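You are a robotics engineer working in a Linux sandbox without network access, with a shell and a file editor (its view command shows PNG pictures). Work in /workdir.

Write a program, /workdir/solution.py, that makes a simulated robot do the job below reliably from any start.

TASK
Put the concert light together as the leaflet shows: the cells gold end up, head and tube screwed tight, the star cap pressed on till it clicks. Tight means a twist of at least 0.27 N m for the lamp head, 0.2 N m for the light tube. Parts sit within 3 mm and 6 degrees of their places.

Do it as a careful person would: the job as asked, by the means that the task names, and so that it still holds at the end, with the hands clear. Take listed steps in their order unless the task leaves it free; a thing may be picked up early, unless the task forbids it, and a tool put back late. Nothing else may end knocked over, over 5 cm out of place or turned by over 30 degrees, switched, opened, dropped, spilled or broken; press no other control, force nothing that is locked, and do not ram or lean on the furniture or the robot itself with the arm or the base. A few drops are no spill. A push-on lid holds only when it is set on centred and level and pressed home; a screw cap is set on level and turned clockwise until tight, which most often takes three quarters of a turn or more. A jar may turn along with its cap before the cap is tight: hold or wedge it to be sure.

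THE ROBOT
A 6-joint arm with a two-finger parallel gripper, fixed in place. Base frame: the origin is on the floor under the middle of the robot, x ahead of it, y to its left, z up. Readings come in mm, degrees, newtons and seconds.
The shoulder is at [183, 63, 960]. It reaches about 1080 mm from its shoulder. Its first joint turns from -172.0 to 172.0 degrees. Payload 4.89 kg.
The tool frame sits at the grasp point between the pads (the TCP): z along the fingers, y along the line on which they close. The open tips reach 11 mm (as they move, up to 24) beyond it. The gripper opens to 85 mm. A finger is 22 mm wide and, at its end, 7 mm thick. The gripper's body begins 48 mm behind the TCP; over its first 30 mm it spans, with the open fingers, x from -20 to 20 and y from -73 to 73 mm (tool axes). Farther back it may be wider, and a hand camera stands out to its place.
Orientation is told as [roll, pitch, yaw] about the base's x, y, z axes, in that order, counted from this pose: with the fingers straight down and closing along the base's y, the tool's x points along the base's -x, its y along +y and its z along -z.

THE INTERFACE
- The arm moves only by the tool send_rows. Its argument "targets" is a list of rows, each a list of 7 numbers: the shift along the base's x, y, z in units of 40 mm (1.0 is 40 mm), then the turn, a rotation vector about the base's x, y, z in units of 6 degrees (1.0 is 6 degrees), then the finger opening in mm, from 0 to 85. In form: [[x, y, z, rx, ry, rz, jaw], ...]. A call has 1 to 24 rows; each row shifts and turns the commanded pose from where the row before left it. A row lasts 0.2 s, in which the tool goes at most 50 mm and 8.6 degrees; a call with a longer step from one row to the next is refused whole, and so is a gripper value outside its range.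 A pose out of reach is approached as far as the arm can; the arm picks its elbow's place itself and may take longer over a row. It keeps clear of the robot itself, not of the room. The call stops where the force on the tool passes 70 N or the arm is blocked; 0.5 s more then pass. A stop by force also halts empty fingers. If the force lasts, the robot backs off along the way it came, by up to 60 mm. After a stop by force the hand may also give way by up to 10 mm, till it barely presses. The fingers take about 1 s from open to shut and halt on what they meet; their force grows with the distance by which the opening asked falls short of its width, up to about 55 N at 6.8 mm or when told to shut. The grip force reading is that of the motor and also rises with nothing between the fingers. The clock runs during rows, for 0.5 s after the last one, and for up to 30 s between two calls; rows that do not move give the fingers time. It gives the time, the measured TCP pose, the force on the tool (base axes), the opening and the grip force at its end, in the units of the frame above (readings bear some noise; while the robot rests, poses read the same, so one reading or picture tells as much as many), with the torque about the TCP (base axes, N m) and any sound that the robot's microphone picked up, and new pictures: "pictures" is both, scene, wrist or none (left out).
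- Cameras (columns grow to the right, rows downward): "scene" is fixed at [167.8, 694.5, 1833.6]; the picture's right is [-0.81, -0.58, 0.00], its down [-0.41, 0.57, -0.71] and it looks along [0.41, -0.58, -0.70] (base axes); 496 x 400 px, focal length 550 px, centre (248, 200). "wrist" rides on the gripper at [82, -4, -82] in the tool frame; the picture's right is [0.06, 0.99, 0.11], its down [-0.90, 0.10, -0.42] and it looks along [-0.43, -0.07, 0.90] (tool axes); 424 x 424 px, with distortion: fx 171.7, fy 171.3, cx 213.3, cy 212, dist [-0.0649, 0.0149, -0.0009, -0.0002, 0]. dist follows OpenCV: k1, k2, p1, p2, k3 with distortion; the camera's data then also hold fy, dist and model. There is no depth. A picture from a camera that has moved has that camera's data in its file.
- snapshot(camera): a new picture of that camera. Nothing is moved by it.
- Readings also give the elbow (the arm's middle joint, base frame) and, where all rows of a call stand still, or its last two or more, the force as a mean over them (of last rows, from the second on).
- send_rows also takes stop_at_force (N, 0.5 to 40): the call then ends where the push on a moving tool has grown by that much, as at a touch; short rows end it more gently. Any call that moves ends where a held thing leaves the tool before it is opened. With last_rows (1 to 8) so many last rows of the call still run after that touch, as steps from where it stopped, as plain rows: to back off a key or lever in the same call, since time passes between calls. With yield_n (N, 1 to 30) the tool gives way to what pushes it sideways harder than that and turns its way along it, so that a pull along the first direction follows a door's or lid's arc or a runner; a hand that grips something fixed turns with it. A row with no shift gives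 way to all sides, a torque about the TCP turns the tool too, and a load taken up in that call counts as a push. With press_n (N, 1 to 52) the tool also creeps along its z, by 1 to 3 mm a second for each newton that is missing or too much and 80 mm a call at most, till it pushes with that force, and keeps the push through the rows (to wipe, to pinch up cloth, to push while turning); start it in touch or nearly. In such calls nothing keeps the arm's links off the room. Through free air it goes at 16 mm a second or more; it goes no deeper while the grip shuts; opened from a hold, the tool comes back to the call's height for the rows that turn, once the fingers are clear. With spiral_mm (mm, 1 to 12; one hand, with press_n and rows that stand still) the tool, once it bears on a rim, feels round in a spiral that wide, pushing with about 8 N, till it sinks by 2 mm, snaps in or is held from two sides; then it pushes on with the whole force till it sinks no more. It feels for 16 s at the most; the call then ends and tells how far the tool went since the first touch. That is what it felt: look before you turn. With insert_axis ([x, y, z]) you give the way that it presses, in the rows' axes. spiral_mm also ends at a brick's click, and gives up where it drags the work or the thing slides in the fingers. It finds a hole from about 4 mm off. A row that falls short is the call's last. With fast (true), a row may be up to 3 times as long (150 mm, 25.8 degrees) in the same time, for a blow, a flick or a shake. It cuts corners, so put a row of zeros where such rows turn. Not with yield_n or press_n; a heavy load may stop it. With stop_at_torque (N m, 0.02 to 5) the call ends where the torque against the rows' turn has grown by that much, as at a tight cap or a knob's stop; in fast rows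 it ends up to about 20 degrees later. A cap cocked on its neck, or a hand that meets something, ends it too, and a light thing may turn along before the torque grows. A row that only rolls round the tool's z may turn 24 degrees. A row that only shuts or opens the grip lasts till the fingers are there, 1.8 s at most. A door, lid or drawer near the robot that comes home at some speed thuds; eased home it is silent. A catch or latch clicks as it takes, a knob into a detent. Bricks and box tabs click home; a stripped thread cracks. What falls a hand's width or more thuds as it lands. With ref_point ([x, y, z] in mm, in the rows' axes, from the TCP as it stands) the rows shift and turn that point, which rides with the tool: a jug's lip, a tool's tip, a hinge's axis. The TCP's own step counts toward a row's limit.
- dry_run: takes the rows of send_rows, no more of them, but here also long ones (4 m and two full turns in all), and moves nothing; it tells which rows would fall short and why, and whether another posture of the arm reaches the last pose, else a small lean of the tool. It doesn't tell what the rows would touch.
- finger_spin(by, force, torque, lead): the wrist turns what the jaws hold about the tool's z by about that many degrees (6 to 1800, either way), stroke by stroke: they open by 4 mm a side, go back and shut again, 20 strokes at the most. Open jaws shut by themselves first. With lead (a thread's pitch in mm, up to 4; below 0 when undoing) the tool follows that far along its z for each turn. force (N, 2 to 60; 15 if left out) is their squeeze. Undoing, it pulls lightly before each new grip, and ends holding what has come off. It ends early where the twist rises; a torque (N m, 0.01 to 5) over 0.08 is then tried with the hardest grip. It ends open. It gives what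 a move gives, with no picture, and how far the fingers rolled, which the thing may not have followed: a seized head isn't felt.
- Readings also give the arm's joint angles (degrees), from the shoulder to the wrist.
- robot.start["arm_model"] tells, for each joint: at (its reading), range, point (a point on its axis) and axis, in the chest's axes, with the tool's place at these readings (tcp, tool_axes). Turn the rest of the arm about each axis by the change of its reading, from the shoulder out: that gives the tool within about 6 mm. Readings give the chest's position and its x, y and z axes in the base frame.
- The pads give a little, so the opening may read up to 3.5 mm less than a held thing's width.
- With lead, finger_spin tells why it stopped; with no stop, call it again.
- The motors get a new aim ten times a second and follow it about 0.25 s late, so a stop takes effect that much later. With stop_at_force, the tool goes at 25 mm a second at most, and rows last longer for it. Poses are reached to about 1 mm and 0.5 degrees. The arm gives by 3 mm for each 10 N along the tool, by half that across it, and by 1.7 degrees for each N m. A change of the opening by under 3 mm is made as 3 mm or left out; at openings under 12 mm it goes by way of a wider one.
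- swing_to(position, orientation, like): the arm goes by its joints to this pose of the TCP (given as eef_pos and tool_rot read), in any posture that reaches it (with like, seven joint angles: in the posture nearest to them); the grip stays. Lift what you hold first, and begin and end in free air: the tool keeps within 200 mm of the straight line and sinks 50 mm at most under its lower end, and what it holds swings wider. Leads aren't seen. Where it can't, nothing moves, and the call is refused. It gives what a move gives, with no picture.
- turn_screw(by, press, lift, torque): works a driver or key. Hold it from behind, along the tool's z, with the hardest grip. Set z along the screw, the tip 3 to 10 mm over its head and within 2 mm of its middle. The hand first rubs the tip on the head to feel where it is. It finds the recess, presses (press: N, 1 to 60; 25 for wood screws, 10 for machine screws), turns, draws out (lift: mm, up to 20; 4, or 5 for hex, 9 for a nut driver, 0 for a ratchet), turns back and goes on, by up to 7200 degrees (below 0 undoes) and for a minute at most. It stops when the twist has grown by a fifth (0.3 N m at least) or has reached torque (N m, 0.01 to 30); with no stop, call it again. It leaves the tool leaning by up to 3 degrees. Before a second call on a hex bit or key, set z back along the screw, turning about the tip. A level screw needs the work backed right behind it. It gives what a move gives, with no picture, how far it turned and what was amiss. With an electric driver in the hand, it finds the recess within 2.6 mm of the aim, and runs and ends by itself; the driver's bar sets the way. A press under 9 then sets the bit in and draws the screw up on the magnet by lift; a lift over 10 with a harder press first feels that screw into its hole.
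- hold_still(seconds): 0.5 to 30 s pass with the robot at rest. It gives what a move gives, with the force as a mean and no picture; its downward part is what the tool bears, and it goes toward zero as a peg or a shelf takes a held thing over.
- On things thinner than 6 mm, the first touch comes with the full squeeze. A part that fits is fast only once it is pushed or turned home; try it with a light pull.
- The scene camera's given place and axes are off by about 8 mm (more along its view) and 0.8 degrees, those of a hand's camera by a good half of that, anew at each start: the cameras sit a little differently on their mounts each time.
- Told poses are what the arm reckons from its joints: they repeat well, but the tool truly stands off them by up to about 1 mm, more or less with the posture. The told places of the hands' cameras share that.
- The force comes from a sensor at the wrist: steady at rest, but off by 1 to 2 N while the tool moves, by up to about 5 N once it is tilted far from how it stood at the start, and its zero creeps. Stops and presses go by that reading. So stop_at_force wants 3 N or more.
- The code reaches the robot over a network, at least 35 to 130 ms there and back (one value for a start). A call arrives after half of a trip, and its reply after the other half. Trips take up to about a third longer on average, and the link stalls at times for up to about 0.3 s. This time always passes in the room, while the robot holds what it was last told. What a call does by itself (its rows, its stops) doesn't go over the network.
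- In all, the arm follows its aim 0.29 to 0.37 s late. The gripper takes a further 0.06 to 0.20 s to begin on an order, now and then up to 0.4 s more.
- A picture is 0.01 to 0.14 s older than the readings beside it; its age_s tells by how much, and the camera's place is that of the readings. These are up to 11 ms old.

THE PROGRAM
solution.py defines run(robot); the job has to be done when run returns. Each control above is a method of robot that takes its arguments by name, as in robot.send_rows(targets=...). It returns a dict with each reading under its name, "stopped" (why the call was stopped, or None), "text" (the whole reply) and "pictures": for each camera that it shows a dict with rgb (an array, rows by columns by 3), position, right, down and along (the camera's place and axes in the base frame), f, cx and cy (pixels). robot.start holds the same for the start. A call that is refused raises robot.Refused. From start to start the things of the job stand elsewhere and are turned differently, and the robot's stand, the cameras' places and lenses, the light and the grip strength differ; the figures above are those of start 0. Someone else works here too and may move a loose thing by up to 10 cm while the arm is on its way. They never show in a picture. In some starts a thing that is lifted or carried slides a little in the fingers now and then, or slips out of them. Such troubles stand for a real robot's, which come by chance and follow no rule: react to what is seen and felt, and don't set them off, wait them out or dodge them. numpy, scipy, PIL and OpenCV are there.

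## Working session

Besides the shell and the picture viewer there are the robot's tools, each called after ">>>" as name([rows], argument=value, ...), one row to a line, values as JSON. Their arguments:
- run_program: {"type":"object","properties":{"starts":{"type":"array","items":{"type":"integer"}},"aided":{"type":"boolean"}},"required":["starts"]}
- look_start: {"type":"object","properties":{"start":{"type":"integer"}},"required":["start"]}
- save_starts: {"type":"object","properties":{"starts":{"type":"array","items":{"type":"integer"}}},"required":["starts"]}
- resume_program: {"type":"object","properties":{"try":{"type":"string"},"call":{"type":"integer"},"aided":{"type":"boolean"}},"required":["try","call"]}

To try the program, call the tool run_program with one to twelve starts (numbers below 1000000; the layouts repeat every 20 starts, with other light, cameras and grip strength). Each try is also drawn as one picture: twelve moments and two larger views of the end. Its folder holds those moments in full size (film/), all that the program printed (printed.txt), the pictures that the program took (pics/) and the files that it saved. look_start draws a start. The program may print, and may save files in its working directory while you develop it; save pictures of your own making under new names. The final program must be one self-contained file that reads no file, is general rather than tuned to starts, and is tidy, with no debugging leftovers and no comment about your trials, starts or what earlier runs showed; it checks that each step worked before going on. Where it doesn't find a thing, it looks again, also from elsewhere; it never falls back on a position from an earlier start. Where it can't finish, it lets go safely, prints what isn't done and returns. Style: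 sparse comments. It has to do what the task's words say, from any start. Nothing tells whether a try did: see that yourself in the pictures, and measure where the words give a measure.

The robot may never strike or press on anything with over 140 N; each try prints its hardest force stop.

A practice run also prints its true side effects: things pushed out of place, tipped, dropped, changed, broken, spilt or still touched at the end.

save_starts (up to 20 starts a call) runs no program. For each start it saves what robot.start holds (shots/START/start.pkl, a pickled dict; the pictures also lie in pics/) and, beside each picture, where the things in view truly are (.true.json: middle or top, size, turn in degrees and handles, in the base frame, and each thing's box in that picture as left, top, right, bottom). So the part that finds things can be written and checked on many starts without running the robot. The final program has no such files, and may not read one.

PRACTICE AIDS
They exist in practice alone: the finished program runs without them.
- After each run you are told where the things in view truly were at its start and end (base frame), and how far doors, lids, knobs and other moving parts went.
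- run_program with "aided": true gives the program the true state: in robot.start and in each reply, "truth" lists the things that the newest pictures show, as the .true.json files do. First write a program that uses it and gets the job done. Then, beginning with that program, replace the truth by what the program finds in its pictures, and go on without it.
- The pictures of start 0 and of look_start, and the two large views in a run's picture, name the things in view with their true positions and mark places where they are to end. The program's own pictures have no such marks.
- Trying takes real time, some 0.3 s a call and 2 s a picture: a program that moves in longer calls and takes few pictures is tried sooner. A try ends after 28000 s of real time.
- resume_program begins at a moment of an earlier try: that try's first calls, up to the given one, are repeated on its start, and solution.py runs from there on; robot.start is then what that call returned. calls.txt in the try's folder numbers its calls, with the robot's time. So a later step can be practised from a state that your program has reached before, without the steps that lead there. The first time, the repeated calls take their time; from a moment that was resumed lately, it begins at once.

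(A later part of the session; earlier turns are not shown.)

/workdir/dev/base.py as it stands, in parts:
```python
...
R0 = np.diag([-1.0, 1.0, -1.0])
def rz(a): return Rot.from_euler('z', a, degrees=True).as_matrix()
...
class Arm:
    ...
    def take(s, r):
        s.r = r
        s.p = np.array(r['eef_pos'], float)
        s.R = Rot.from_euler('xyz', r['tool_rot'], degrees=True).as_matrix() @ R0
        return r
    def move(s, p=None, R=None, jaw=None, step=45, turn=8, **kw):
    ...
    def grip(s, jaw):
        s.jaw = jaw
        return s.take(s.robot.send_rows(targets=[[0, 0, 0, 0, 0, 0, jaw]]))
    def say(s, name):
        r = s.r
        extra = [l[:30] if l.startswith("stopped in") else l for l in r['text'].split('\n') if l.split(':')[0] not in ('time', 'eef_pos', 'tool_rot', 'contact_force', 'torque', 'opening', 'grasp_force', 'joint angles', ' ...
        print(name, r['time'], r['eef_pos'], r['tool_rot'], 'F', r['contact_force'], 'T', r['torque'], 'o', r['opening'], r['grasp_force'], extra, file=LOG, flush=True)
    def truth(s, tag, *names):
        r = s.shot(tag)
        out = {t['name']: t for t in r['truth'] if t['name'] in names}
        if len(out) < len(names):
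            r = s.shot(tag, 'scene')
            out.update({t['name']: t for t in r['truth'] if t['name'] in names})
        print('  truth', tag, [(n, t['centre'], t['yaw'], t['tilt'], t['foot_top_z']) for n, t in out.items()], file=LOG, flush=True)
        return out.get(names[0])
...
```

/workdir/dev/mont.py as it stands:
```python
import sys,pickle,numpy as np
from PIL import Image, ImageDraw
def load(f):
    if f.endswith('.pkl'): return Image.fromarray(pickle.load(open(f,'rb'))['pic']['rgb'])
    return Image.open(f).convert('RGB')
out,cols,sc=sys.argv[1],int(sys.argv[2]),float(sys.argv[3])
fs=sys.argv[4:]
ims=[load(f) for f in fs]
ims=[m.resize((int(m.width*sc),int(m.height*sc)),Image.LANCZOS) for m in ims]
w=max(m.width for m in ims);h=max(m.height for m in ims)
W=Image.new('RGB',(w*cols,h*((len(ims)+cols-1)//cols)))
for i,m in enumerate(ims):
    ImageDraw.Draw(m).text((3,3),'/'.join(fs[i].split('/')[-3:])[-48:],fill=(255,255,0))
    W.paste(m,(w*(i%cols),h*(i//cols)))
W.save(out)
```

```bash
cd /workdir && ls runs/004_start12 runs/014_start12 runs/015_start12; tail -5 runs/014_start12/calls.txt; tail -5 runs/015_start12/calls.txt; python3 dev/mont.py /tmp/m.png 3 1.3 shots/12/pics/*scene.png runs/004_start12/00_far.pkl runs/004_start12/01_mid.pkl runs/004_start12/02*.pkl runs/004_start12/05*.pkl runs/004_start12/08*.pkl
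```

```text
runs/004_start12:
00_far.pkl
01_mid.pkl
02_over.pkl
03_over.pkl
04_over.pkl
05_grip.pkl
06_grip.pkl
07_grip.pkl
08_grip.pkl
09_grip.pkl
10_grip.pkl
11_grip.pkl
12_cell.pkl
13_cell.pkl
14_rod.pkl
15_rod.pkl
16_head.pkl
17_head.pkl
18_tube.pkl
19_tube.pkl
20_cap.pkl
21_cap.pkl
calls.txt
film
film.png
pics
printed.txt
solution.py
truth.pk

runs/014_start12:
00_rel.pkl
01_rel.pkl
02_rel.pkl
03_rel.pkl
04_rel.pkl
05_rel.pkl
06_rel.pkl
07_rel.pkl
08_rel.pkl
09_rel.pkl
10_rel.pkl
11_rel.pkl
12_rel.pkl
13_rel.pkl
14_rel.pkl
calls.txt
film
film.png
log.txt
pics
printed.txt
solution.py

runs/015_start12:
00_head.pkl
01_head.pkl
02_over.pkl
03_rel.pkl
04_rel.pkl
05_rel.pkl
06_rel.pkl
07_rel.pkl
08_rel.pkl
09_rel.pkl
10_rel.pkl
11_rel.pkl
12_rel.pkl
13_rel.pkl
calls.txt
film
film.png
log.txt
pics
printed.txt
solution.py
293 413.5 s send_rows
294 414.5 s send_rows
295 416.5 s send_rows
296 422.3 s send_rows
297 422.4 s snapshot
46 76.6 s send_rows
47 77.5 s send_rows
48 78.5 s send_rows
49 79.5 s send_rows
50 79.7 s snapshot
```

View /tmp/m.png

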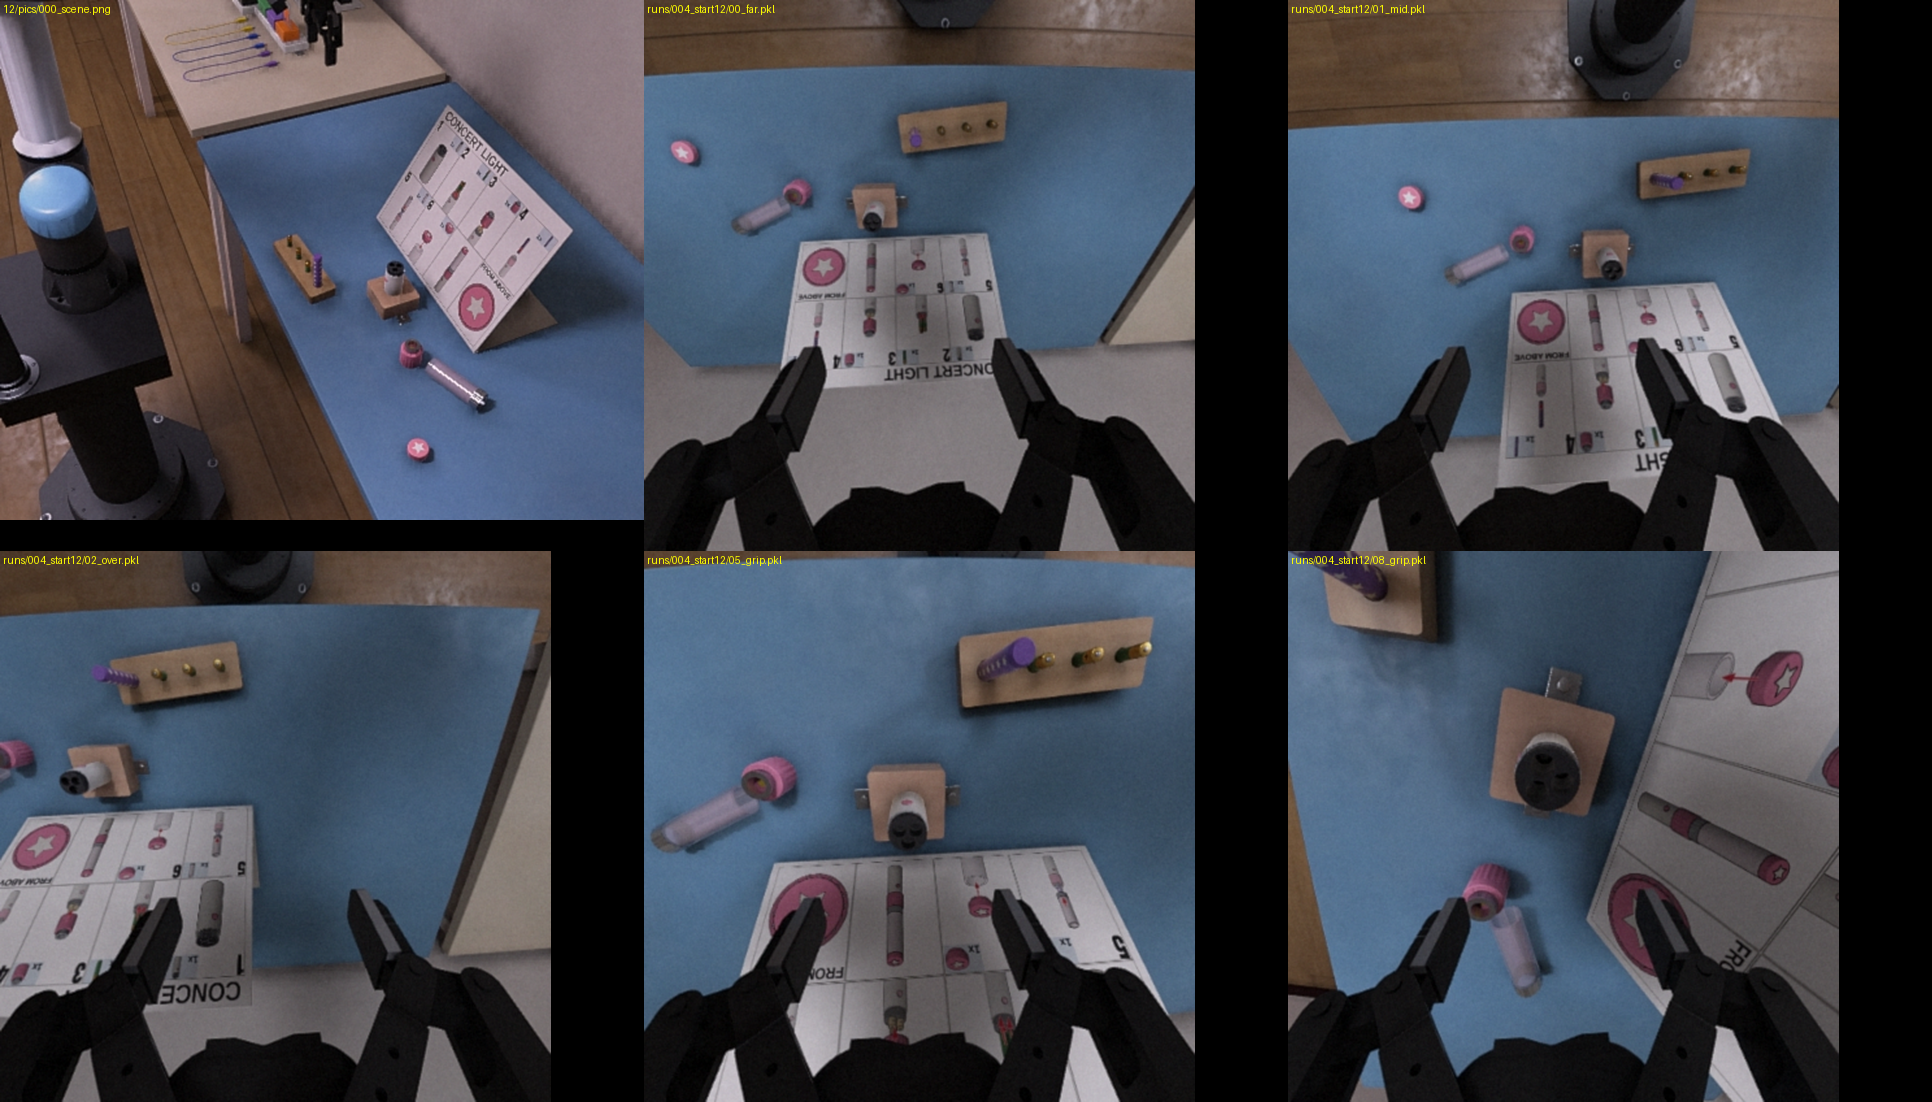

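```bash
cd /workdir && tail -4 runs/014_start12/log.txt; cat dev/base.py > solution.py; cat >> solution.py <<'EOF'

def run(robot):
    a = Arm(robot)
    a.jaw = 0
    a.move(a.p + [0, 0, 8])
    a.grip(60)
    a.move(a.p + [0, 0, 60])
    a.move([560, -400, 1000], rz(0) @ R0, 50)
    t = a.truth('cap', 'star cap')
    c = np.array(t['centre']); z0, z1 = t['foot_top_z']
    R = rz(0) @ R0
    a.move([c[0], c[1], z0 + 80], R); a.say('pre')
    a.truth('pre', 'star cap')
    a.move([c[0], c[1], z0 + 27], R, step=10); a.say('at')
    a.truth('at', 'star cap')
    a.grip(26); a.say('grip')
    a.truth('grip', 'star cap')
    a.move([c[0], c[1], 1040], R)
    a.move([591, -209, 1040], R)
    t = a.truth('over', 'light tube', 'star cap')
    g = np.array(t['centre']); g[2] = t['foot_top_z'][1]
    a.move(g + [0, 0, 27 + 8], R); a.say('over')
    a.truth('over', 'light tube', 'star cap')
    a.move(g + [0, 0, 27 - 20], R, step=3, stop_at_force=5); a.say('down')
    a.truth('down', 'light tube', 'star cap')
    for f in (10, 20, 30, 40, 52):
        a.take(robot.send_rows(targets=[[0] * 6 + [a.jaw]] * 8, press_n=f)); a.say(f'press {f}')
        a.truth('press', 'light tube', 'star cap')
    a.move(a.p + [0, 0, 15]); a.say('relax')
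    a.grip(55)
    a.move(a.p + [0, 0, 100])
    a.truth('end', 'light tube', 'star cap', 'glitter rod')
    a.move(a.p + [-150, 0, 0])
EOF
```

```text
   rel -68.0 low yaw 109.0 tilt 7 7 z [581.0, -225.0, 917.0]
press 416.5 [573.8, -234.8, 964.4] [3.7, 8.6, -100.1] F [-2.9, 13.0, 31.9] T [0.0, 0.58, 0.34] o 32.4 88.0 []
turn 1 422.3 [575.9, -232.2, 964.3] [-1.0, 9.1, -131.6] F [0.2, 8.9, 3.7] T [-0.38, 0.12, 0.34] o 32.0 87.6 ['stopped in row 16: the torque ']
   rel -68.0 low yaw 80.0 tilt 7 7 z [581.0, -225.0, 917.0]
```

>>> resume_program(try="014_start12", call=297, aided=true)

```text
start 12: the program ran to its end; ended at 464 s after 33 calls; force stops 0; side effects: none; picture: runs/028_start12/film.png
truly, at the start (base frame, mm): slim cell middle [456.0, -14.0, 773.0], turned 72.0 degrees; slim cell middle [460.0, -54.0, 773.0], turned 126.0 degrees; slim cell middle [464.0, -94.0, 773.0], turned 56.0 degrees; glitter rod middle [469.0, -135.0, 798.0], turned -21.0 degrees; lamp head middle [561.0, -347.0, 769.0], turned -147.0 degrees; light tube middle [604.0, -430.0, 763.0], turned -157.0 degrees; star cap middle [488.0, -517.0, 756.0], turned 3.0 degrees; cell holder middle [462.0, -74.0, 758.0], turned -84.0 degrees; leaflet middle [757.0, -179.0, 871.0], turned -89.0 degrees
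truly, at the end (base frame, mm): glitter rod middle [592.0, -209.0, 910.0], turned -104.0 degrees; lamp head middle [592.0, -209.0, 851.0], turned 81.0 degrees; light tube middle [592.0, -209.0, 917.0], turned 13.0 degrees; star cap middle [592.0, -209.0, 975.0], turned 4.0 degrees; light grip middle [592.0, -209.0, 796.0], turned -179.0 degrees; cell holder middle [462.0, -74.0, 758.0], turned -84.0 degrees; leaflet middle [757.0, -179.0, 871.0], turned -89.0 degrees
```

```bash
cd /workdir && cat runs/028_start12/log.txt; python3 dev/mont.py /tmp/m.png 3 1.3 runs/028_start12/0[1-9]*.pkl
```

```text
  truth cap [('star cap', [488.0, -517.0, 756.0], 3.0, 0, [747.0, 765.0])]
pre 433.1 [488.1, -516.9, 826.7] [-0.1, -0.4, -0.3] F [0.6, -0.2, -0.3] T [0.02, 0.08, 0.0] o 50.8 0.0 []
  truth pre [('star cap', [488.0, -517.0, 756.0], 3.0, 0, [747.0, 765.0])]
at 435.2 [488.2, -517.1, 774.1] [-0.1, 0.1, 0.2] F [-0.4, -0.3, 0.4] T [0.04, -0.05, 0.0] o 50.8 0.0 []
  truth at [('star cap', [488.0, -517.0, 756.0], 3.0, 0, [747.0, 765.0])]
grip 437.6 [488.1, -517.1, 774.1] [-0.1, 0.1, 0.2] F [-0.5, -0.3, 0.7] T [0.05, -0.06, -0.01] o 33.1 53.5 []
  truth grip [('star cap', [488.0, -517.0, 756.0], 4.0, 0, [747.0, 765.0])]
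  truth over [('light tube', [592.0, -209.0, 917.0], 13.0, 0, [863.0, 971.0]), ('star cap', [590.0, -208.0, 1021.0], 3.0, 0, [1012.0, 1031.0])]
over 443.2 [592.0, -209.7, 1006.4] [0.0, -0.1, 0.1] F [0.1, -0.4, 0.0] T [0.07, -0.01, 0.0] o 33.1 53.6 []
  truth over [('light tube', [592.0, -209.0, 917.0], 13.0, 0, [863.0, 971.0]), ('star cap', [592.0, -209.0, 988.0], 4.0, 0, [979.0, 997.0])]
down 445.4 [592.5, -209.0, 993.5] [0.0, 0.0, 0.2] F [0.5, 0.3, 1.4] T [-0.03, 0.1, 0.0] o 33.1 53.2 ['stopped in row 8: the force on']
  truth down [('light tube', [592.0, -209.0, 917.0], 13.0, 0, [863.0, 971.0]), ('star cap', [592.0, -209.0, 975.0], 4.0, 0, [966.0, 984.0])]
press 10 448.0 [592.7, -209.2, 993.3] [0.0, -0.1, 0.2] F [0.3, 0.6, 8.7] T [-0.08, 0.12, 0.0] o 33.1 53.4 []
  truth press [('light tube', [592.0, -209.0, 917.0], 13.0, 0, [863.0, 971.0]), ('star cap', [593.0, -209.0, 975.0], 4.0, 0, [966.0, 984.0])]
press 20 450.5 [592.6, -209.3, 993.0] [-0.1, -0.3, 0.2] F [0.0, 1.6, 19.2] T [-0.16, 0.1, -0.01] o 33.1 53.1 []
  truth press [('light tube', [592.0, -209.0, 917.0], 13.0, 0, [863.0, 971.0]), ('star cap', [593.0, -209.0, 975.0], 4.0, 0, [966.0, 984.0])]
press 30 453.0 [593.2, -209.6, 992.3] [-0.1, -0.5, 0.2] F [-0.9, 1.0, 29.3] T [0.08, 0.08, 0.0] o 33.1 53.0 ['heard: snap']
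  truth press [('light tube', [593.0, -209.0, 917.0], 13.0, 0, [862.0, 971.0]), ('star cap', [593.0, -209.0, 974.0], 4.0, 0, [965.0, 983.0])]
press 40 455.5 [593.7, -210.0, 992.3] [-0.1, -0.6, 0.2] F [-2.1, 1.3, 40.8] T [0.24, 0.13, 0.01] o 33.1 53.9 []
  truth press [('light tube', [593.0, -209.0, 917.0], 13.0, 1, [862.0, 971.0]), ('star cap', [594.0, -210.0, 974.0], 4.0, 0, [965.0, 983.0])]
press 52 458.0 [593.7, -209.8, 992.3] [-0.2, -0.8, 0.2] F [-3.0, 1.3, 51.0] T [0.27, 0.11, 0.01] o 33.1 53.4 []
  truth press [('light tube', [593.0, -209.0, 917.0], 13.0, 1, [862.0, 971.0]), ('star cap', [594.0, -209.0, 974.0], 4.0, 0, [965.0, 983.0])]
relax 459.1 [593.3, -209.9, 992.3] [-0.1, -0.4, 0.2] F [0.3, 0.2, 20.3] T [-0.01, -0.01, 0.0] o 33.1 53.4 []
  truth end [('glitter rod', [592.0, -209.0, 910.0], -104.0, 0, [862.0, 957.0]), ('light tube', [592.0, -209.0, 917.0], 13.0, 0, [863.0, 971.0]), ('star cap', [592.0, -209.0, 975.0], 4.0, 0, [966.0, 984.0])]
```

View /tmp/m.png

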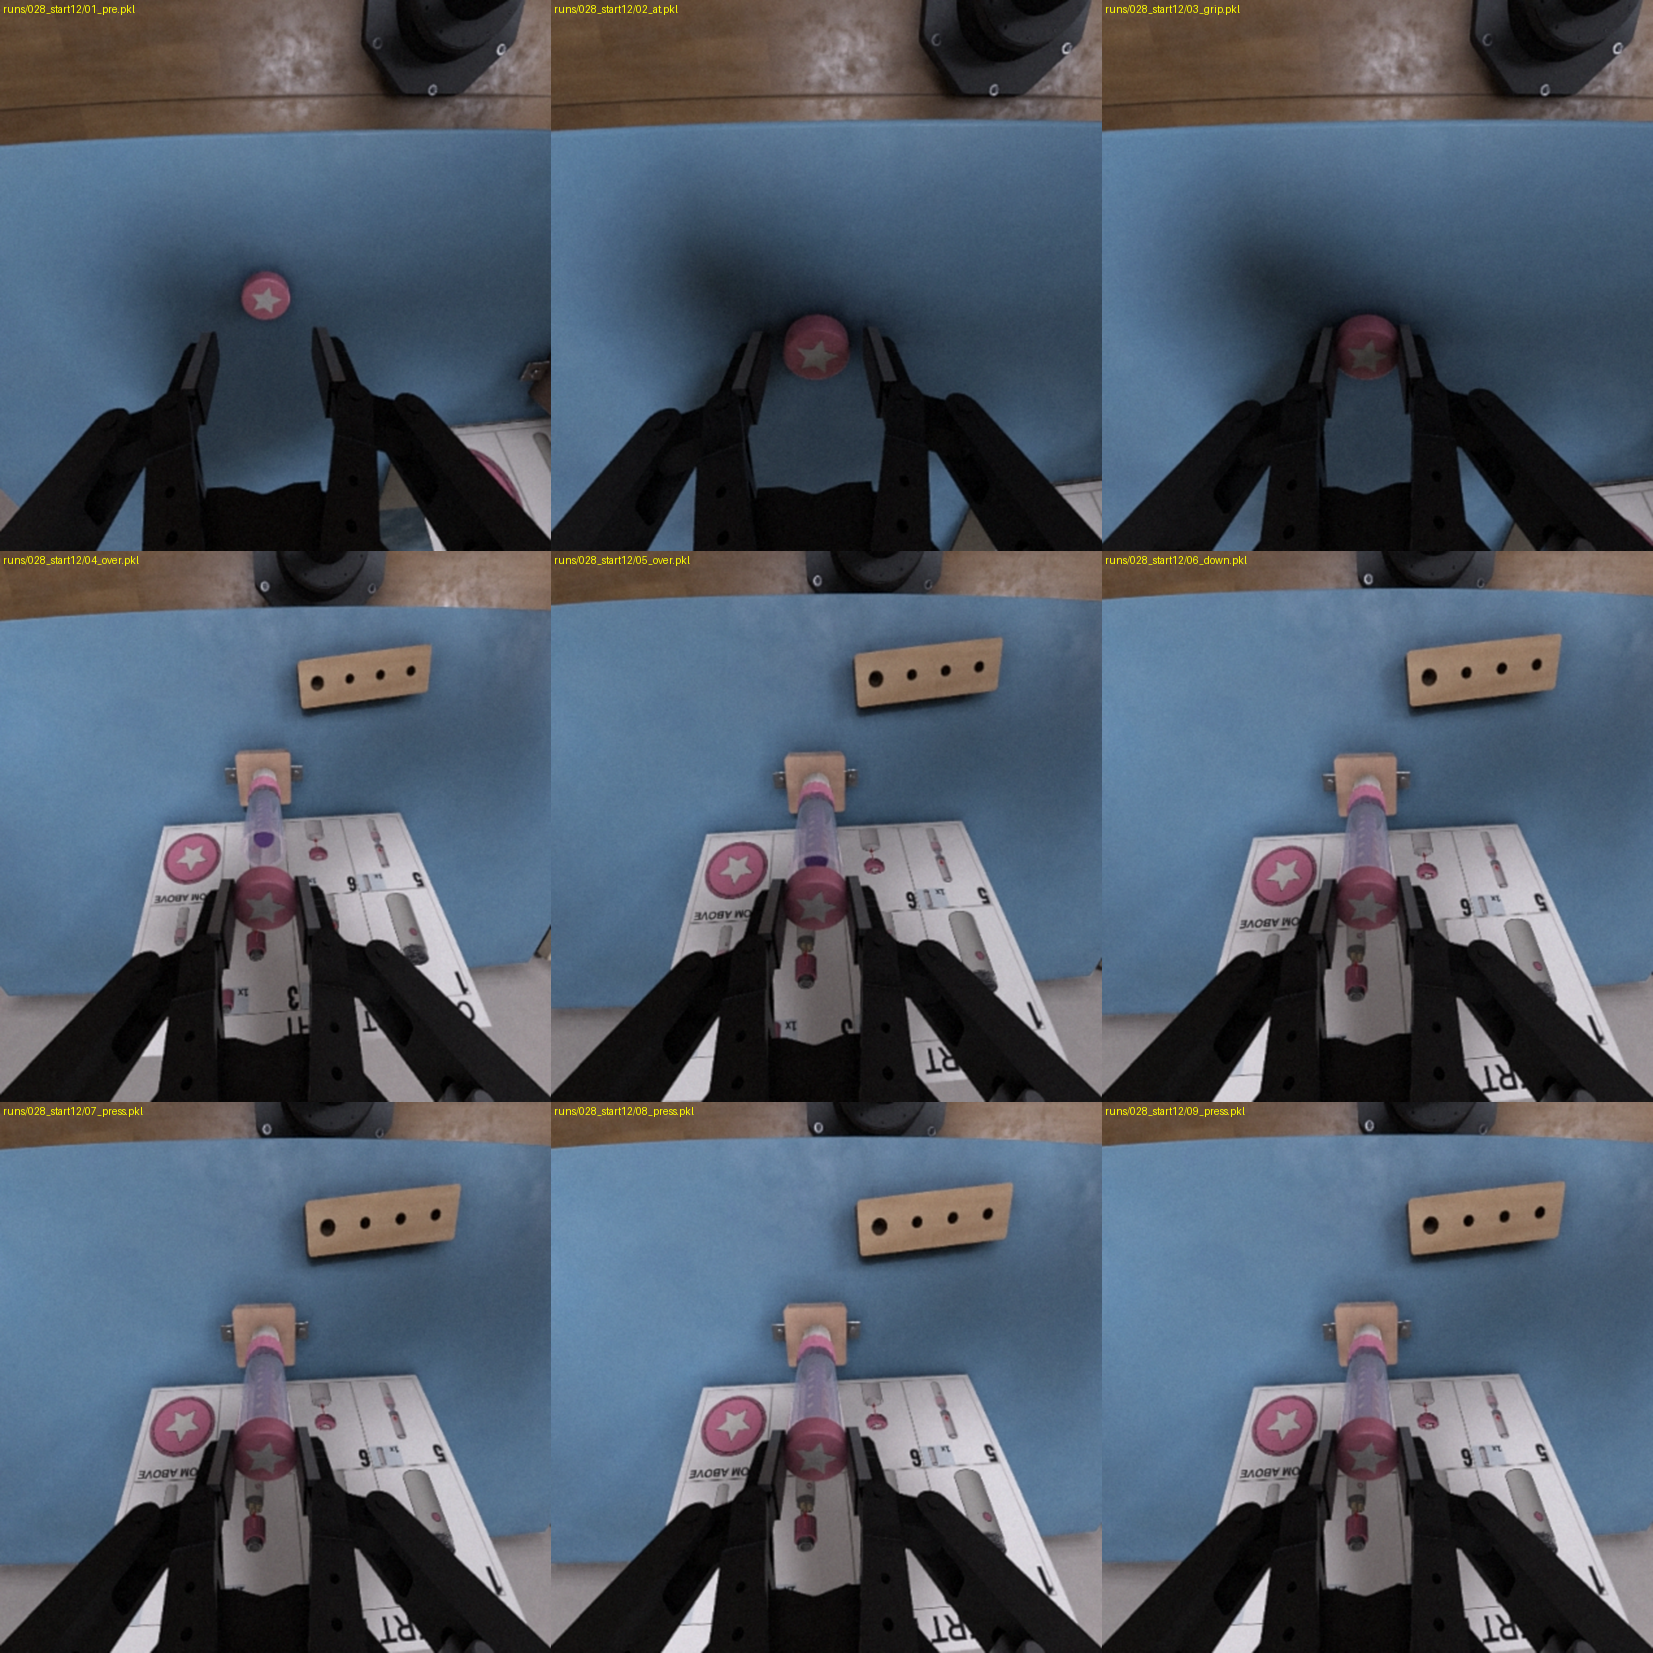

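```bash
cd /workdir && ls runs/013_start12/film runs/028_start12/film; python3 - <<'EOF'
import pickle,numpy as np
s=pickle.load(open('shots/12/start.pkl','rb'))
m=s['arm_model']
print(type(m))
for k,v in m.items(): print(k,v)
print(s['text'][-600:])
EOF
```

```text
runs/013_start12/film:
00_180s.png
01_189s.png
02_201s.png
03_201s.png
04_212s.png
05_224s.png
06_237s.png
07_250s.png
08_264s.png
09_264s.png
10_281s.png
11_281s.png

runs/028_start12/film:
00_346s.png
01_365s.png
02_365s.png
03_385s.png
04_385s.png
05_407s.png
06_407s.png
07_431s.png
08_431s.png
09_456s.png
10_456s.png
11_464s.png
<class 'dict'>
at [-2.1, 2.77, 0.0, 91.45, 94.26, 90.01, -2.01]
range [[-170.0, 170.0], [-95.0, 112.0], [0.0, 0.0], [2.0, 164.0], [-66.0, 273.0], [-170.0, 170.0], [-175.0, 175.0]]
point [[60.0, 0.0, 0.0], [65.1, 137.9, 0.0], [65.1, 137.9, 0.0], [80.8, 6.2, 424.5], [471.4, -8.1, 395.7], [476.1, 118.8, 395.7], [576.1, 115.1, 295.7]]
axis [[0.0, 0.0, 1.0], [0.0367, 0.9993, 0.0], [0.0, 0.0, 0.0], [0.0367, 0.9993, 0.0], [-0.0367, -0.9993, 0.0], [-0.9993, 0.0367, -0.0008], [0.0008, -0.0002, -1.0]]
slides [False, False, False, False, False, False, False]
tcp [576.2, 115.1, 153.7]
tool_axes [[-1.0, 0.0016, -0.0008], [0.0016, 1.0, -0.0002], [0.0008, -0.0002, -1.0]]
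time: 0.0
eef_pos: [576.1, 114.9, 1113.6]
tool_rot: [0.0, 0.0, -0.1]
contact_force: [0.0, 0.0, 0.0]
torque: [0.0, 0.0, 0.0]
opening: 85.3
grasp_force: 0.0
joint angles: [-2.1, 2.8, 0.0, 91.5, 94.3, 90.0, -2.0]
elbow: [81.0, 6.0, 1384.9]
chest position: [-0.1, 0.0, 960.1]
chest axes: [[1.0, -0.0003, 0.0], [0.0003, 1.0, 0.0], [0.0, 0.0, 1.0]]
```

View /workdir/runs/013_start12/film.png

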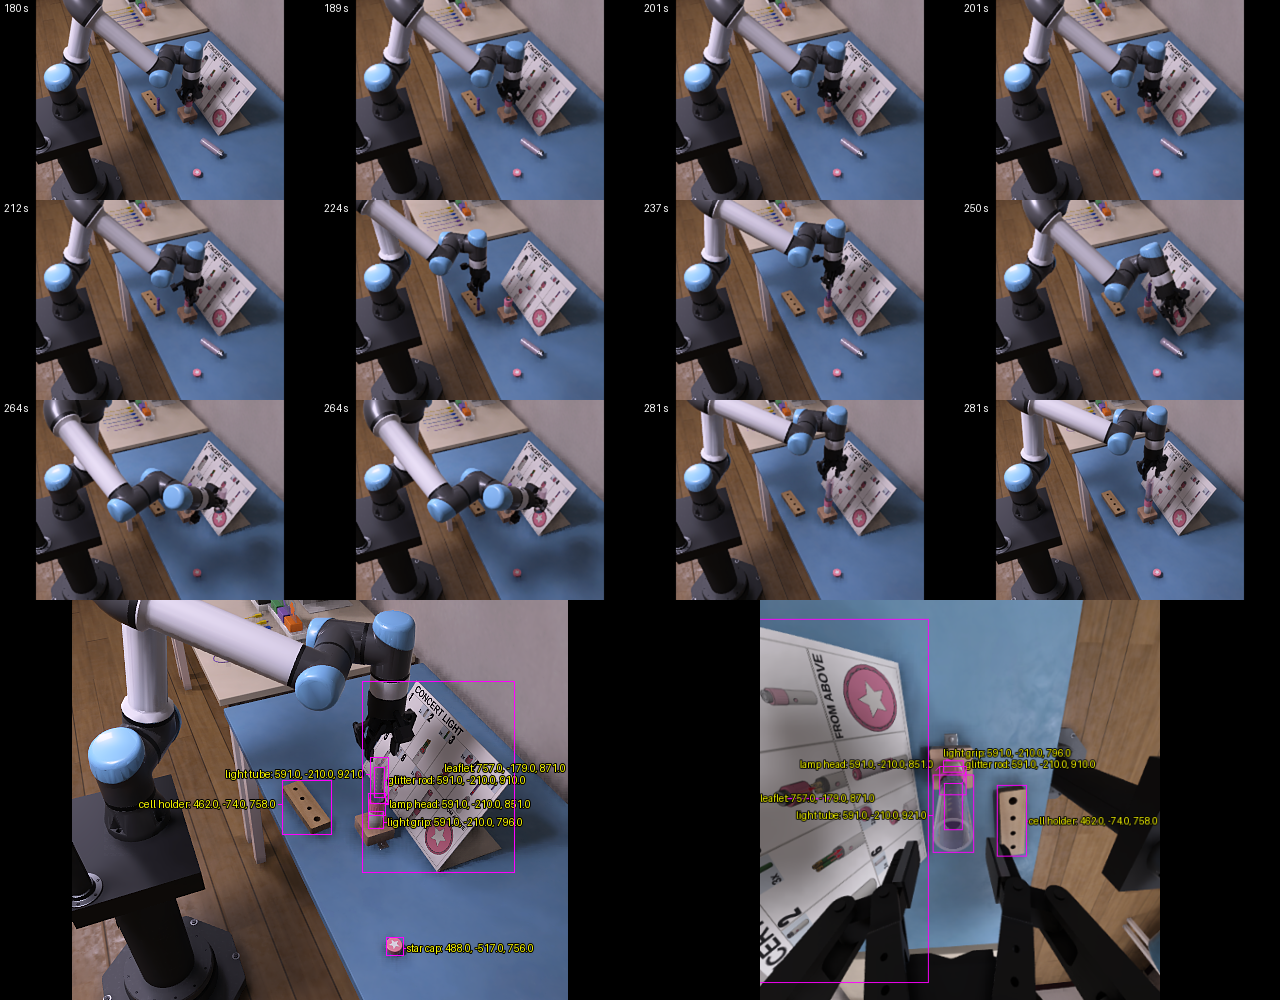

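```bash
cd /workdir && python3 - <<'EOF'
from PIL import Image
fs=['runs/013_start12/film/05_224s.png','runs/013_start12/film/06_237s.png','runs/013_start12/film/08_264s.png','runs/028_start12/film/07_431s.png','runs/028_start12/film/11_464s.png','runs/013_start12/film/07_250s.png']
W=Image.new('RGB',(1500,1000))
for i,f in enumerate(fs):
    m=Image.open(f).convert('RGB')
    box=[(150,60,400,310),(180,30,430,280),(170,80,420,330),(200,100,450,350),(130,30,380,280),(200,80,450,330)][i]
    W.paste(m.crop(box).resize((500,500),Image.LANCZOS),(500*(i%3),500*(i//3)))
W.save('/tmp/m.png')
EOF
```

```text
(no output)
```

View /tmp/m.png

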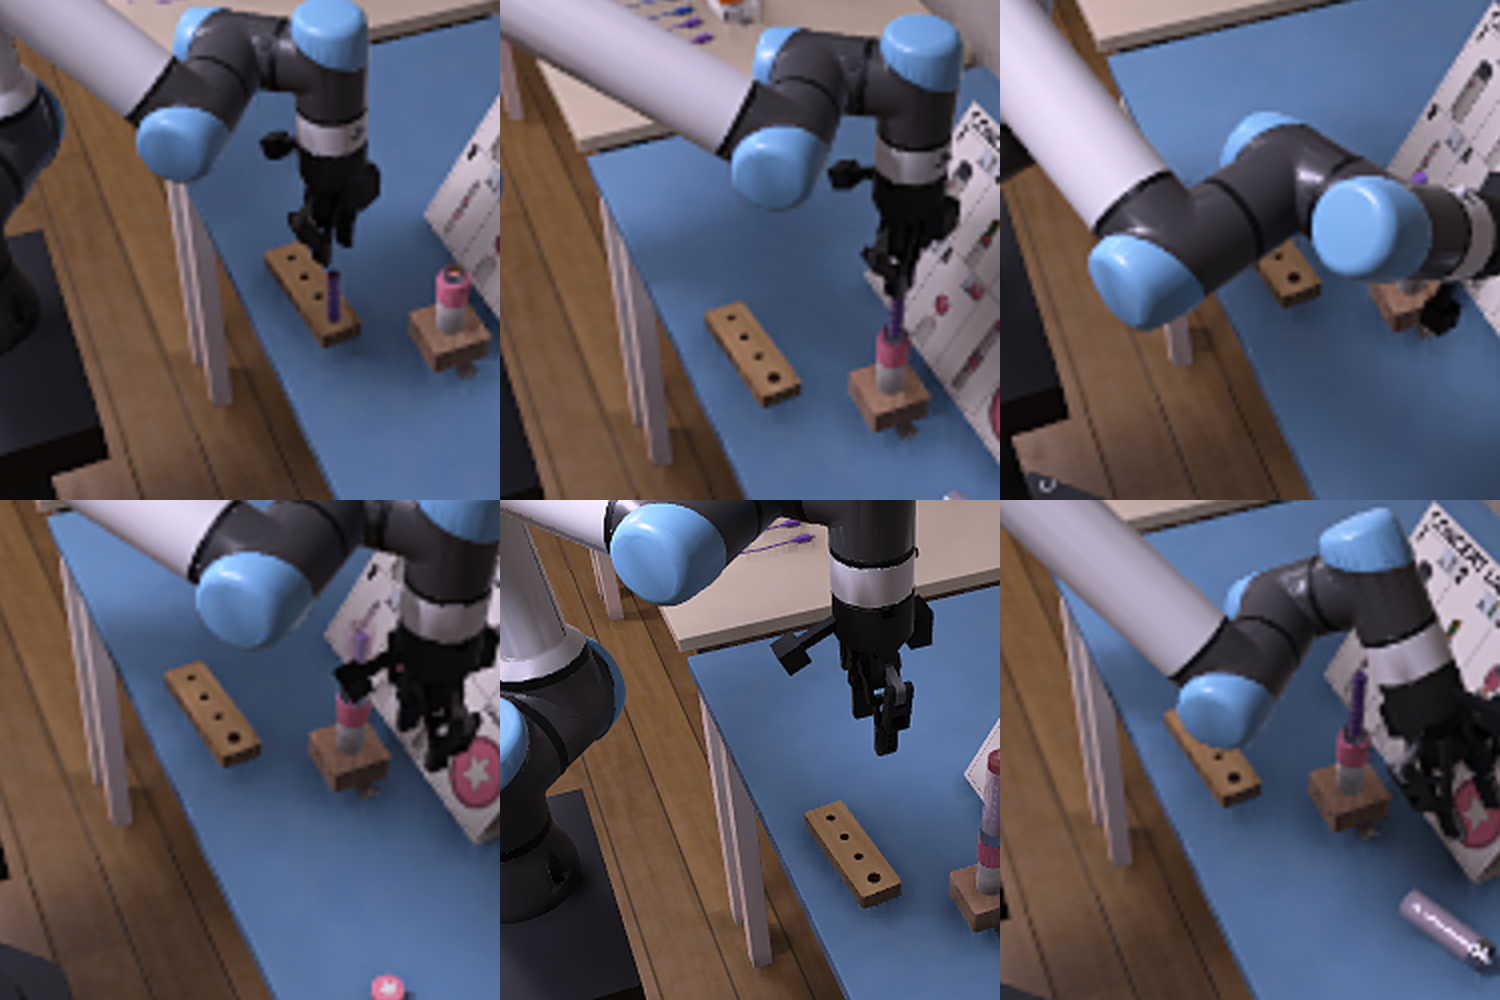

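```bash
cd /workdir && ls shots/0 shots/0/pics && python3 - <<'EOF'
import json,glob,pickle
L={}
for d in sorted(glob.glob('shots/*'),key=lambda s:int(s.split('/')[1])):
    n=int(d.split('/')[1])
    for f in glob.glob(d+'/pics/*.true.json'):
        T=json.load(open(f))
        if n==0: print(f, json.dumps(T)[:900])
        break
EOF
```

```text
shots/0:
pics
start.pkl

shots/0/pics:
000_scene.json
000_scene.png
000_scene.true.json
000_wrist.json
000_wrist.png
000_wrist.true.json
shots/0/pics/000_wrist.true.json {"time_s": 0.0, "things": [{"name": "slim cell", "centre": [778.0, 282.0, 763.0], "size": [11.0, 11.0, 45.0], "yaw": 41.0, "tilt": 0, "foot_top_z": [740.0, 785.0], "box": [416, 307, 429, 318]}, {"name": "slim cell", "centre": [772.0, 243.0, 763.0], "size": [11.0, 11.0, 45.0], "yaw": 15.0, "tilt": 0, "foot_top_z": [740.0, 785.0], "box": [405, 305, 417, 314]}, {"name": "slim cell", "centre": [766.0, 203.0, 763.0], "size": [11.0, 11.0, 45.0], "yaw": 86.0, "tilt": 0, "foot_top_z": [740.0, 785.0], "box": [393, 302, 405, 312]}, {"name": "glitter rod", "centre": [760.0, 161.0, 788.0], "size": [16.0, 16.0, 95.0], "yaw": -38.0, "tilt": 0, "foot_top_z": [740.0, 836.0], "box": [379, 297, 409, 327]}, {"name": "lamp head", "centre": [698.0, -162.0, 758.0], "size": [38.0, 38.0, 44.0], "yaw": -120.0, "tilt": 0, "foot_top_z": [736.0, 781.0], "box": [279, 266, 287, 281]}, {"name": "light tube", "centre":
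```

```bash
cd /workdir && cat > dev/layouts.py <<'EOF'
import json,glob,pickle,numpy as np
L={}
for d in sorted(glob.glob('/workdir/shots/*'),key=lambda s:int(s.split('/')[-1])):
    n=int(d.split('/')[-1])
    cur={}
    for f in sorted(glob.glob(d+'/pics/*.true.json')):
        for t in json.load(open(f))['things']:
            if t['name']=='slim cell':
                c=cur.setdefault('cells',[])
                if all(np.linalg.norm(np.subtract(t['centre'],o['centre'])[:2])>10 for o in c): c.append(t)
            else: cur[t['name']]=t
    l=L.setdefault(n%20,{})
    for k,v in cur.items():
        if k not in l or (k=='cells' and len(v)>len(l[k])): l[k]=v
if __name__=='__main__':
    for n in sorted(L):
        l=L[n]
        f=lambda k:(' %4d,%4d'%tuple(l[k]['centre'][:2])+'/%4d'%l[k]['yaw']) if k in l else ' '*15
        print('%2d'%n,*[k[-4:]+f(k) for k in ('light grip','cell holder','lamp head','light tube','star cap','leaflet')],l['leaflet']['size'] if 'leaflet' in l else '', l['light tube']['size'] if 'light tube' in l else '')
    print({k for l in L.values() for k in l})
EOF
python3 dev/layouts.py
```

```text
 0 grip  707, -39/ -78 lder  769, 223/ -99 head  698,-162/-120 tube  848, -53/ 163  cap  976,-250/ 147 flet                 [35.0, 33.0, 108.0]
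 1 grip  540,-240/ -99 lder                head  624,-408/ 118 tube  524,-487/ 123  cap  397,-414/ -70 flet                 [35.0, 33.0, 107.0]
 2 grip  559,-268/ -96 lder                head  649,-525/ -30 tube  496,-355/ -91  cap  350,-586/   6 flet                 [34.0, 32.0, 103.0]
 3 grip                lder                head  626,-430/ 163 tube  781,-363/  81  cap  602,-538/ -85 flet                 [38.0, 36.0, 116.0]
 4 grip  578,-162/-100 lder                head  499,-201/-130 tube  372,-464/ 155  cap  420,-197/-168 flet                 [36.0, 34.0, 112.0]
 5 grip                lder  621,   7/ -62 head  842, -44/   9 tube  695,-272/ 116  cap  878,-305/  40 flet                 [36.0, 34.0, 110.0]
 6 grip                lder  533, -62/-124 head  820,-413/  82 tube  583,-546/ -43  cap  526,-254/ -48 flet                 [34.0, 33.0, 106.0]
 7 grip  450,-352/-104 lder  387,-195/ -87 head  409,-594/  16 tube  539,-328/ 179  cap  288,-584/ -83 flet  670,-450/-105 [447.0, 205.0, 282.0] [35.0, 33.0, 107.0]
 8 grip  614,-212/ -86 lder                head  720,-170/-162 tube  690,-388/ -82  cap  521,-202/ -28 flet                 [35.0, 33.0, 107.0]
 9 grip                lder  534, 218/ -79 head  590,-209/ 108 tube  540,-100/ 180  cap  666,-322/ 165 flet                 [34.0, 32.0, 104.0]
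10 grip  549, -57/ -86 lder  416, 107/-105 head  532,  46/-101 tube  523,-292/-180  cap  443,-101/  43 flet  725,   3/ -93 [447.0, 205.0, 283.0] [33.0, 31.0, 102.0]
11 grip  693,-124/ -89 lder                head  615,-473/  58 tube  600,-257/-161  cap  796,-149/-152 flet                 [34.0, 32.0, 104.0]
12 grip  591,-209/ -90 lder  462, -74/ -84 head  561,-347/-147 tube  604,-430/-157  cap  488,-517/   3 flet  757,-179/ -89 [395.0, 181.0, 249.0] [35.0, 33.0, 108.0]
13 grip  603,-121/ -88 lder                head  526,-163/ -89 tube  608,-281/-111  cap  646,-410/ 145 flet  792,  48/ -87 [451.0, 207.0, 285.0] [33.0, 31.0, 101.0]
14 grip  630, -48/ -87 lder  580,  64/-103 head  634,-183/ -23 tube  527,-177/ -66  cap  674,-302/ -13 flet  788,  77/ -84 [418.0, 192.0, 264.0] [36.0, 34.0, 110.0]
15 grip  517,-309/ -99 lder  598, -53/ -64 head  359,-657/ -42 tube  514,-447/   1  cap  410,-546/ 175 flet  815,-315/-112 [454.0, 208.0, 287.0] [34.0, 32.0, 104.0]
16 grip  669, -46/ -86 lder                head  546,-105/ -75 tube  671,-327/ 160  cap  659,-168/  37 flet                 [36.0, 34.0, 111.0]
17 grip  664,  11/ -80 lder                head  766,  42/ 162 tube  587,-165/  63  cap  809,-178/  78 flet                 [36.0, 34.0, 111.0]
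18 grip  655,-194/ -86 lder  560,  14/ -65 head  713, -74/  75 tube  526,-266/   5  cap  721,-298/  96 flet                 [36.0, 34.0, 111.0]
19 grip                lder                head  655,-300/ 172 tube  699,-185/  -7  cap  496,-334/  37 flet                 [34.0, 32.0, 105.0]
{'lamp head', 'star cap', 'cell holder', 'cells', 'glitter rod', 'light tube', 'leaflet', 'light grip'}
```

```bash
cd /workdir && cat > dev/ba0.py <<'EOF'
import pickle,glob,sys,time,numpy as np,cv2
from scipy.optimize import least_squares
from scipy.spatial.transform import Rotation
from scipy.sparse import coo_matrix
from scipy.sparse.csgraph import connected_components
def feats(d):
    p=d['pic']
    g=cv2.cvtColor(p['rgb'],cv2.COLOR_RGB2GRAY)
    g=np.clip(g*(220/np.percentile(g,99)),0,255).astype(np.uint8)
    sift=cv2.SIFT_create(0,4,0.03,10,1.3,enable_precise_upscale=True)
    k,de=sift.detectAndCompute(g,None)
    uv=np.array([q.pt for q in k]); sz=np.array([q.size for q in k])
    ok=sz<9
    uv,de=uv[ok],de[ok]
    K=np.array([[p['f'],0,p['cx']],[0,p['fy'],p['cy']],[0,0,1]])
    xy=cv2.undistortPointsIter(uv[:,None],K,np.array(p['dist']),None,None,(3,30,1e-6))[:,0]
    r=np.c_[xy,np.ones(len(xy))]; r/=np.linalg.norm(r,axis=1)[:,None]
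    A=np.array([p['right'],p['down'],p['along']])
    de=np.sqrt(de/de.sum(1)[:,None])
    return r@A,de,uv
def calib(D,F):
    V=np.concatenate([np.full(len(f[0]),i) for i,f in enumerate(F)])
    off=np.r_[0,np.cumsum([len(f[0]) for f in F])]
    rays=np.concatenate([f[0] for f in F])
    C=np.array([d['pic']['position'] for d in D]); R=np.array([d['R'] for d in D])
    E=[]
    for i in range(len(D)):
        for j in range(i):
            S=F[i][1]@F[j][1].T
            b=C[i]-C[j]; b/=np.linalg.norm(b)
            n=np.cross(F[i][0],b); n/=np.linalg.norm(n,axis=1)[:,None]
            S[np.abs(n@F[j][0].T)>0.06]=0
            m=S.argmax(1); s=np.sort(S,1)[:,-2:]
            dd=np.sqrt(np.maximum(2-2*s,0))
            ok=(S.argmax(0)[m]==np.arange(len(m)))&(dd[:,1]<0.75*dd[:,0])&(dd[:,1]<0.4)
            E.append(np.c_[np.nonzero(ok)[0]+off[i],m[ok]+off[j]])
    E=np.concatenate(E)
    _,lab=connected_components(coo_matrix((np.ones(len(E)),E.T),(len(V),)*2),directed=False)
    loc=np.einsum('nji,nj->ni',R[V],rays)
    def solve(x,idx):
        _,t=np.unique(lab[idx],return_inverse=True)
        d=np.einsum('nij,nj->ni',R[V[idx]],Rotation.from_rotvec(np.radians(x[3:])).apply(loc[idx]))
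        c=(C+R@x[:3])[V[idx]]
        P=np.eye(3)-d[:,:,None]*d[:,None,:]
        w=np.ones(len(idx))
        for it in range(2):
            A=np.zeros((t.max()+1,3,3)); b=np.zeros((t.max()+1,3))
            np.add.at(A,t,P*w[:,None,None]); np.add.at(b,t,np.einsum('nij,nj->ni',P,c)*w[:,None])
            X=np.linalg.solve(A+1e-9*np.eye(3),b[...,None])[...,0]
            dist=np.einsum('ni,ni->n',X[t]-c,d)
            w=(200/np.maximum(np.abs(dist),50))**2
        e=np.einsum('nij,nj->ni',P,X[t]-c)/np.maximum(np.abs(dist),50)[:,None]*190
        return e,dist,t,X
    idx=np.nonzero(np.bincount(lab)[lab]>=2)[0]
    x=np.zeros(6)
    for lim in (8,2,1):
        e,dist,t,X=solve(x,idx)
        bad=(np.linalg.norm(e,axis=1)>lim)|(dist<100)
        keep=idx[np.bincount(t,bad)[t]==0]
        r=least_squares(lambda x:solve(x,keep)[0].ravel(),x,loss='soft_l1',f_scale=lim/6)
        x=r.x
    cov=np.linalg.inv(r.jac.T@r.jac)*np.mean(r.fun**2)*3
    return x,np.sqrt(np.diag(cov)),len(keep),len(idx),np.sqrt(np.mean(r.fun**2)*1.5)
if __name__=='__main__':
  np.set_printoptions(precision=2,suppress=True,linewidth=150)
  for run in ('004_start12','004_start3'):
    fs=sorted(glob.glob(f'runs/{run}/*.pkl'))
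    D=[pickle.load(open(f,'rb')) for f in fs]
    t=time.time();F=[feats(d) for d in D];print([len(f[0]) for f in F],time.time()-t)
    for sub in (range(len(D)),range(12),range(5,12),[0,1,2]+list(range(12,22)),range(0,22,2),range(1,22,2)):
        t=time.time()
        print(*calib([D[i] for i in sub],[F[i] for i in sub]),round(time.time()-t,1))
EOF
python3 dev/ba0.py
```

```text
[858, 842, 915, 796, 870, 747, 712, 905, 900, 1000, 956, 913, 523, 555, 663, 635, 651, 807, 508, 685, 707, 628] 0.955409049987793
[ 8.13  4.67 -4.49  0.25  0.02 -0.11] [0.11 0.12 0.98 0.02 0.02 0.03] 1731 6342 0.25725755138628614 1.2
[ 8.13  4.63 -4.41  0.23  0.01 -0.07] [0.14 0.13 0.94 0.02 0.03 0.03] 1156 3277 0.23681133458160677 0.6
[ 8.04  5.04  2.13  0.38  0.06 -0.25] [ 0.17  0.21 15.23  0.05  0.04  0.08] 658 1522 0.2550861430039566 0.3
[ 8.08  4.75 -4.5   0.26  0.02 -0.07] [0.26 0.33 1.29 0.04 0.04 0.05] 732 2544 0.26620738649715486 0.4
[ 7.86  4.54 -3.22  0.24  0.05 -0.11] [0.25 0.28 1.4  0.05 0.06 0.06] 683 1994 0.2863719671381959 0.4
[ 8.14  4.59 15.    0.23  0.04 -0.05] [ 0.21  0.18 19.59  0.03  0.04  0.05] 655 2063 0.2683061664128658 0.4
[501, 456, 395, 349, 362, 277, 247, 299, 298, 323, 209, 277, 241, 198, 269, 267, 254, 252, 305, 312, 161, 204] 0.8011136054992676
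[ 3.15 -1.87 -2.01  0.    0.44 -0.32] [0.26 0.21 2.37 0.03 0.05 0.04] 580 2341 0.23095359106035449 0.3
[ 3.44 -2.17 -5.04 -0.03  0.36 -0.39] [0.36 0.23 2.55 0.04 0.06 0.05] 448 1198 0.2167225712292423 0.3
[ 3.66 -2.34  3.49 -0.07  0.33 -0.45] [ 0.53  0.36 30.4   0.07  0.12  0.23] 178 557 0.2735827406974817 0.1
[ 3.53 -1.88  1.94  0.04  0.44 -0.3 ] [0.38 0.32 2.82 0.05 0.07 0.06] 261 1019 0.20733825173227866 0.1
[ 3.42 -1.95 -6.69  0.01  0.36 -0.33] [0.53 0.41 4.48 0.06 0.12 0.09] 179 709 0.2329361566243133 0.1
[  3.09  -1.71 -21.73   0.01   0.47  -0.29] [ 0.58  0.4  32.76  0.08  0.1   0.07] 193 750 0.24800591969033756 0.1
```

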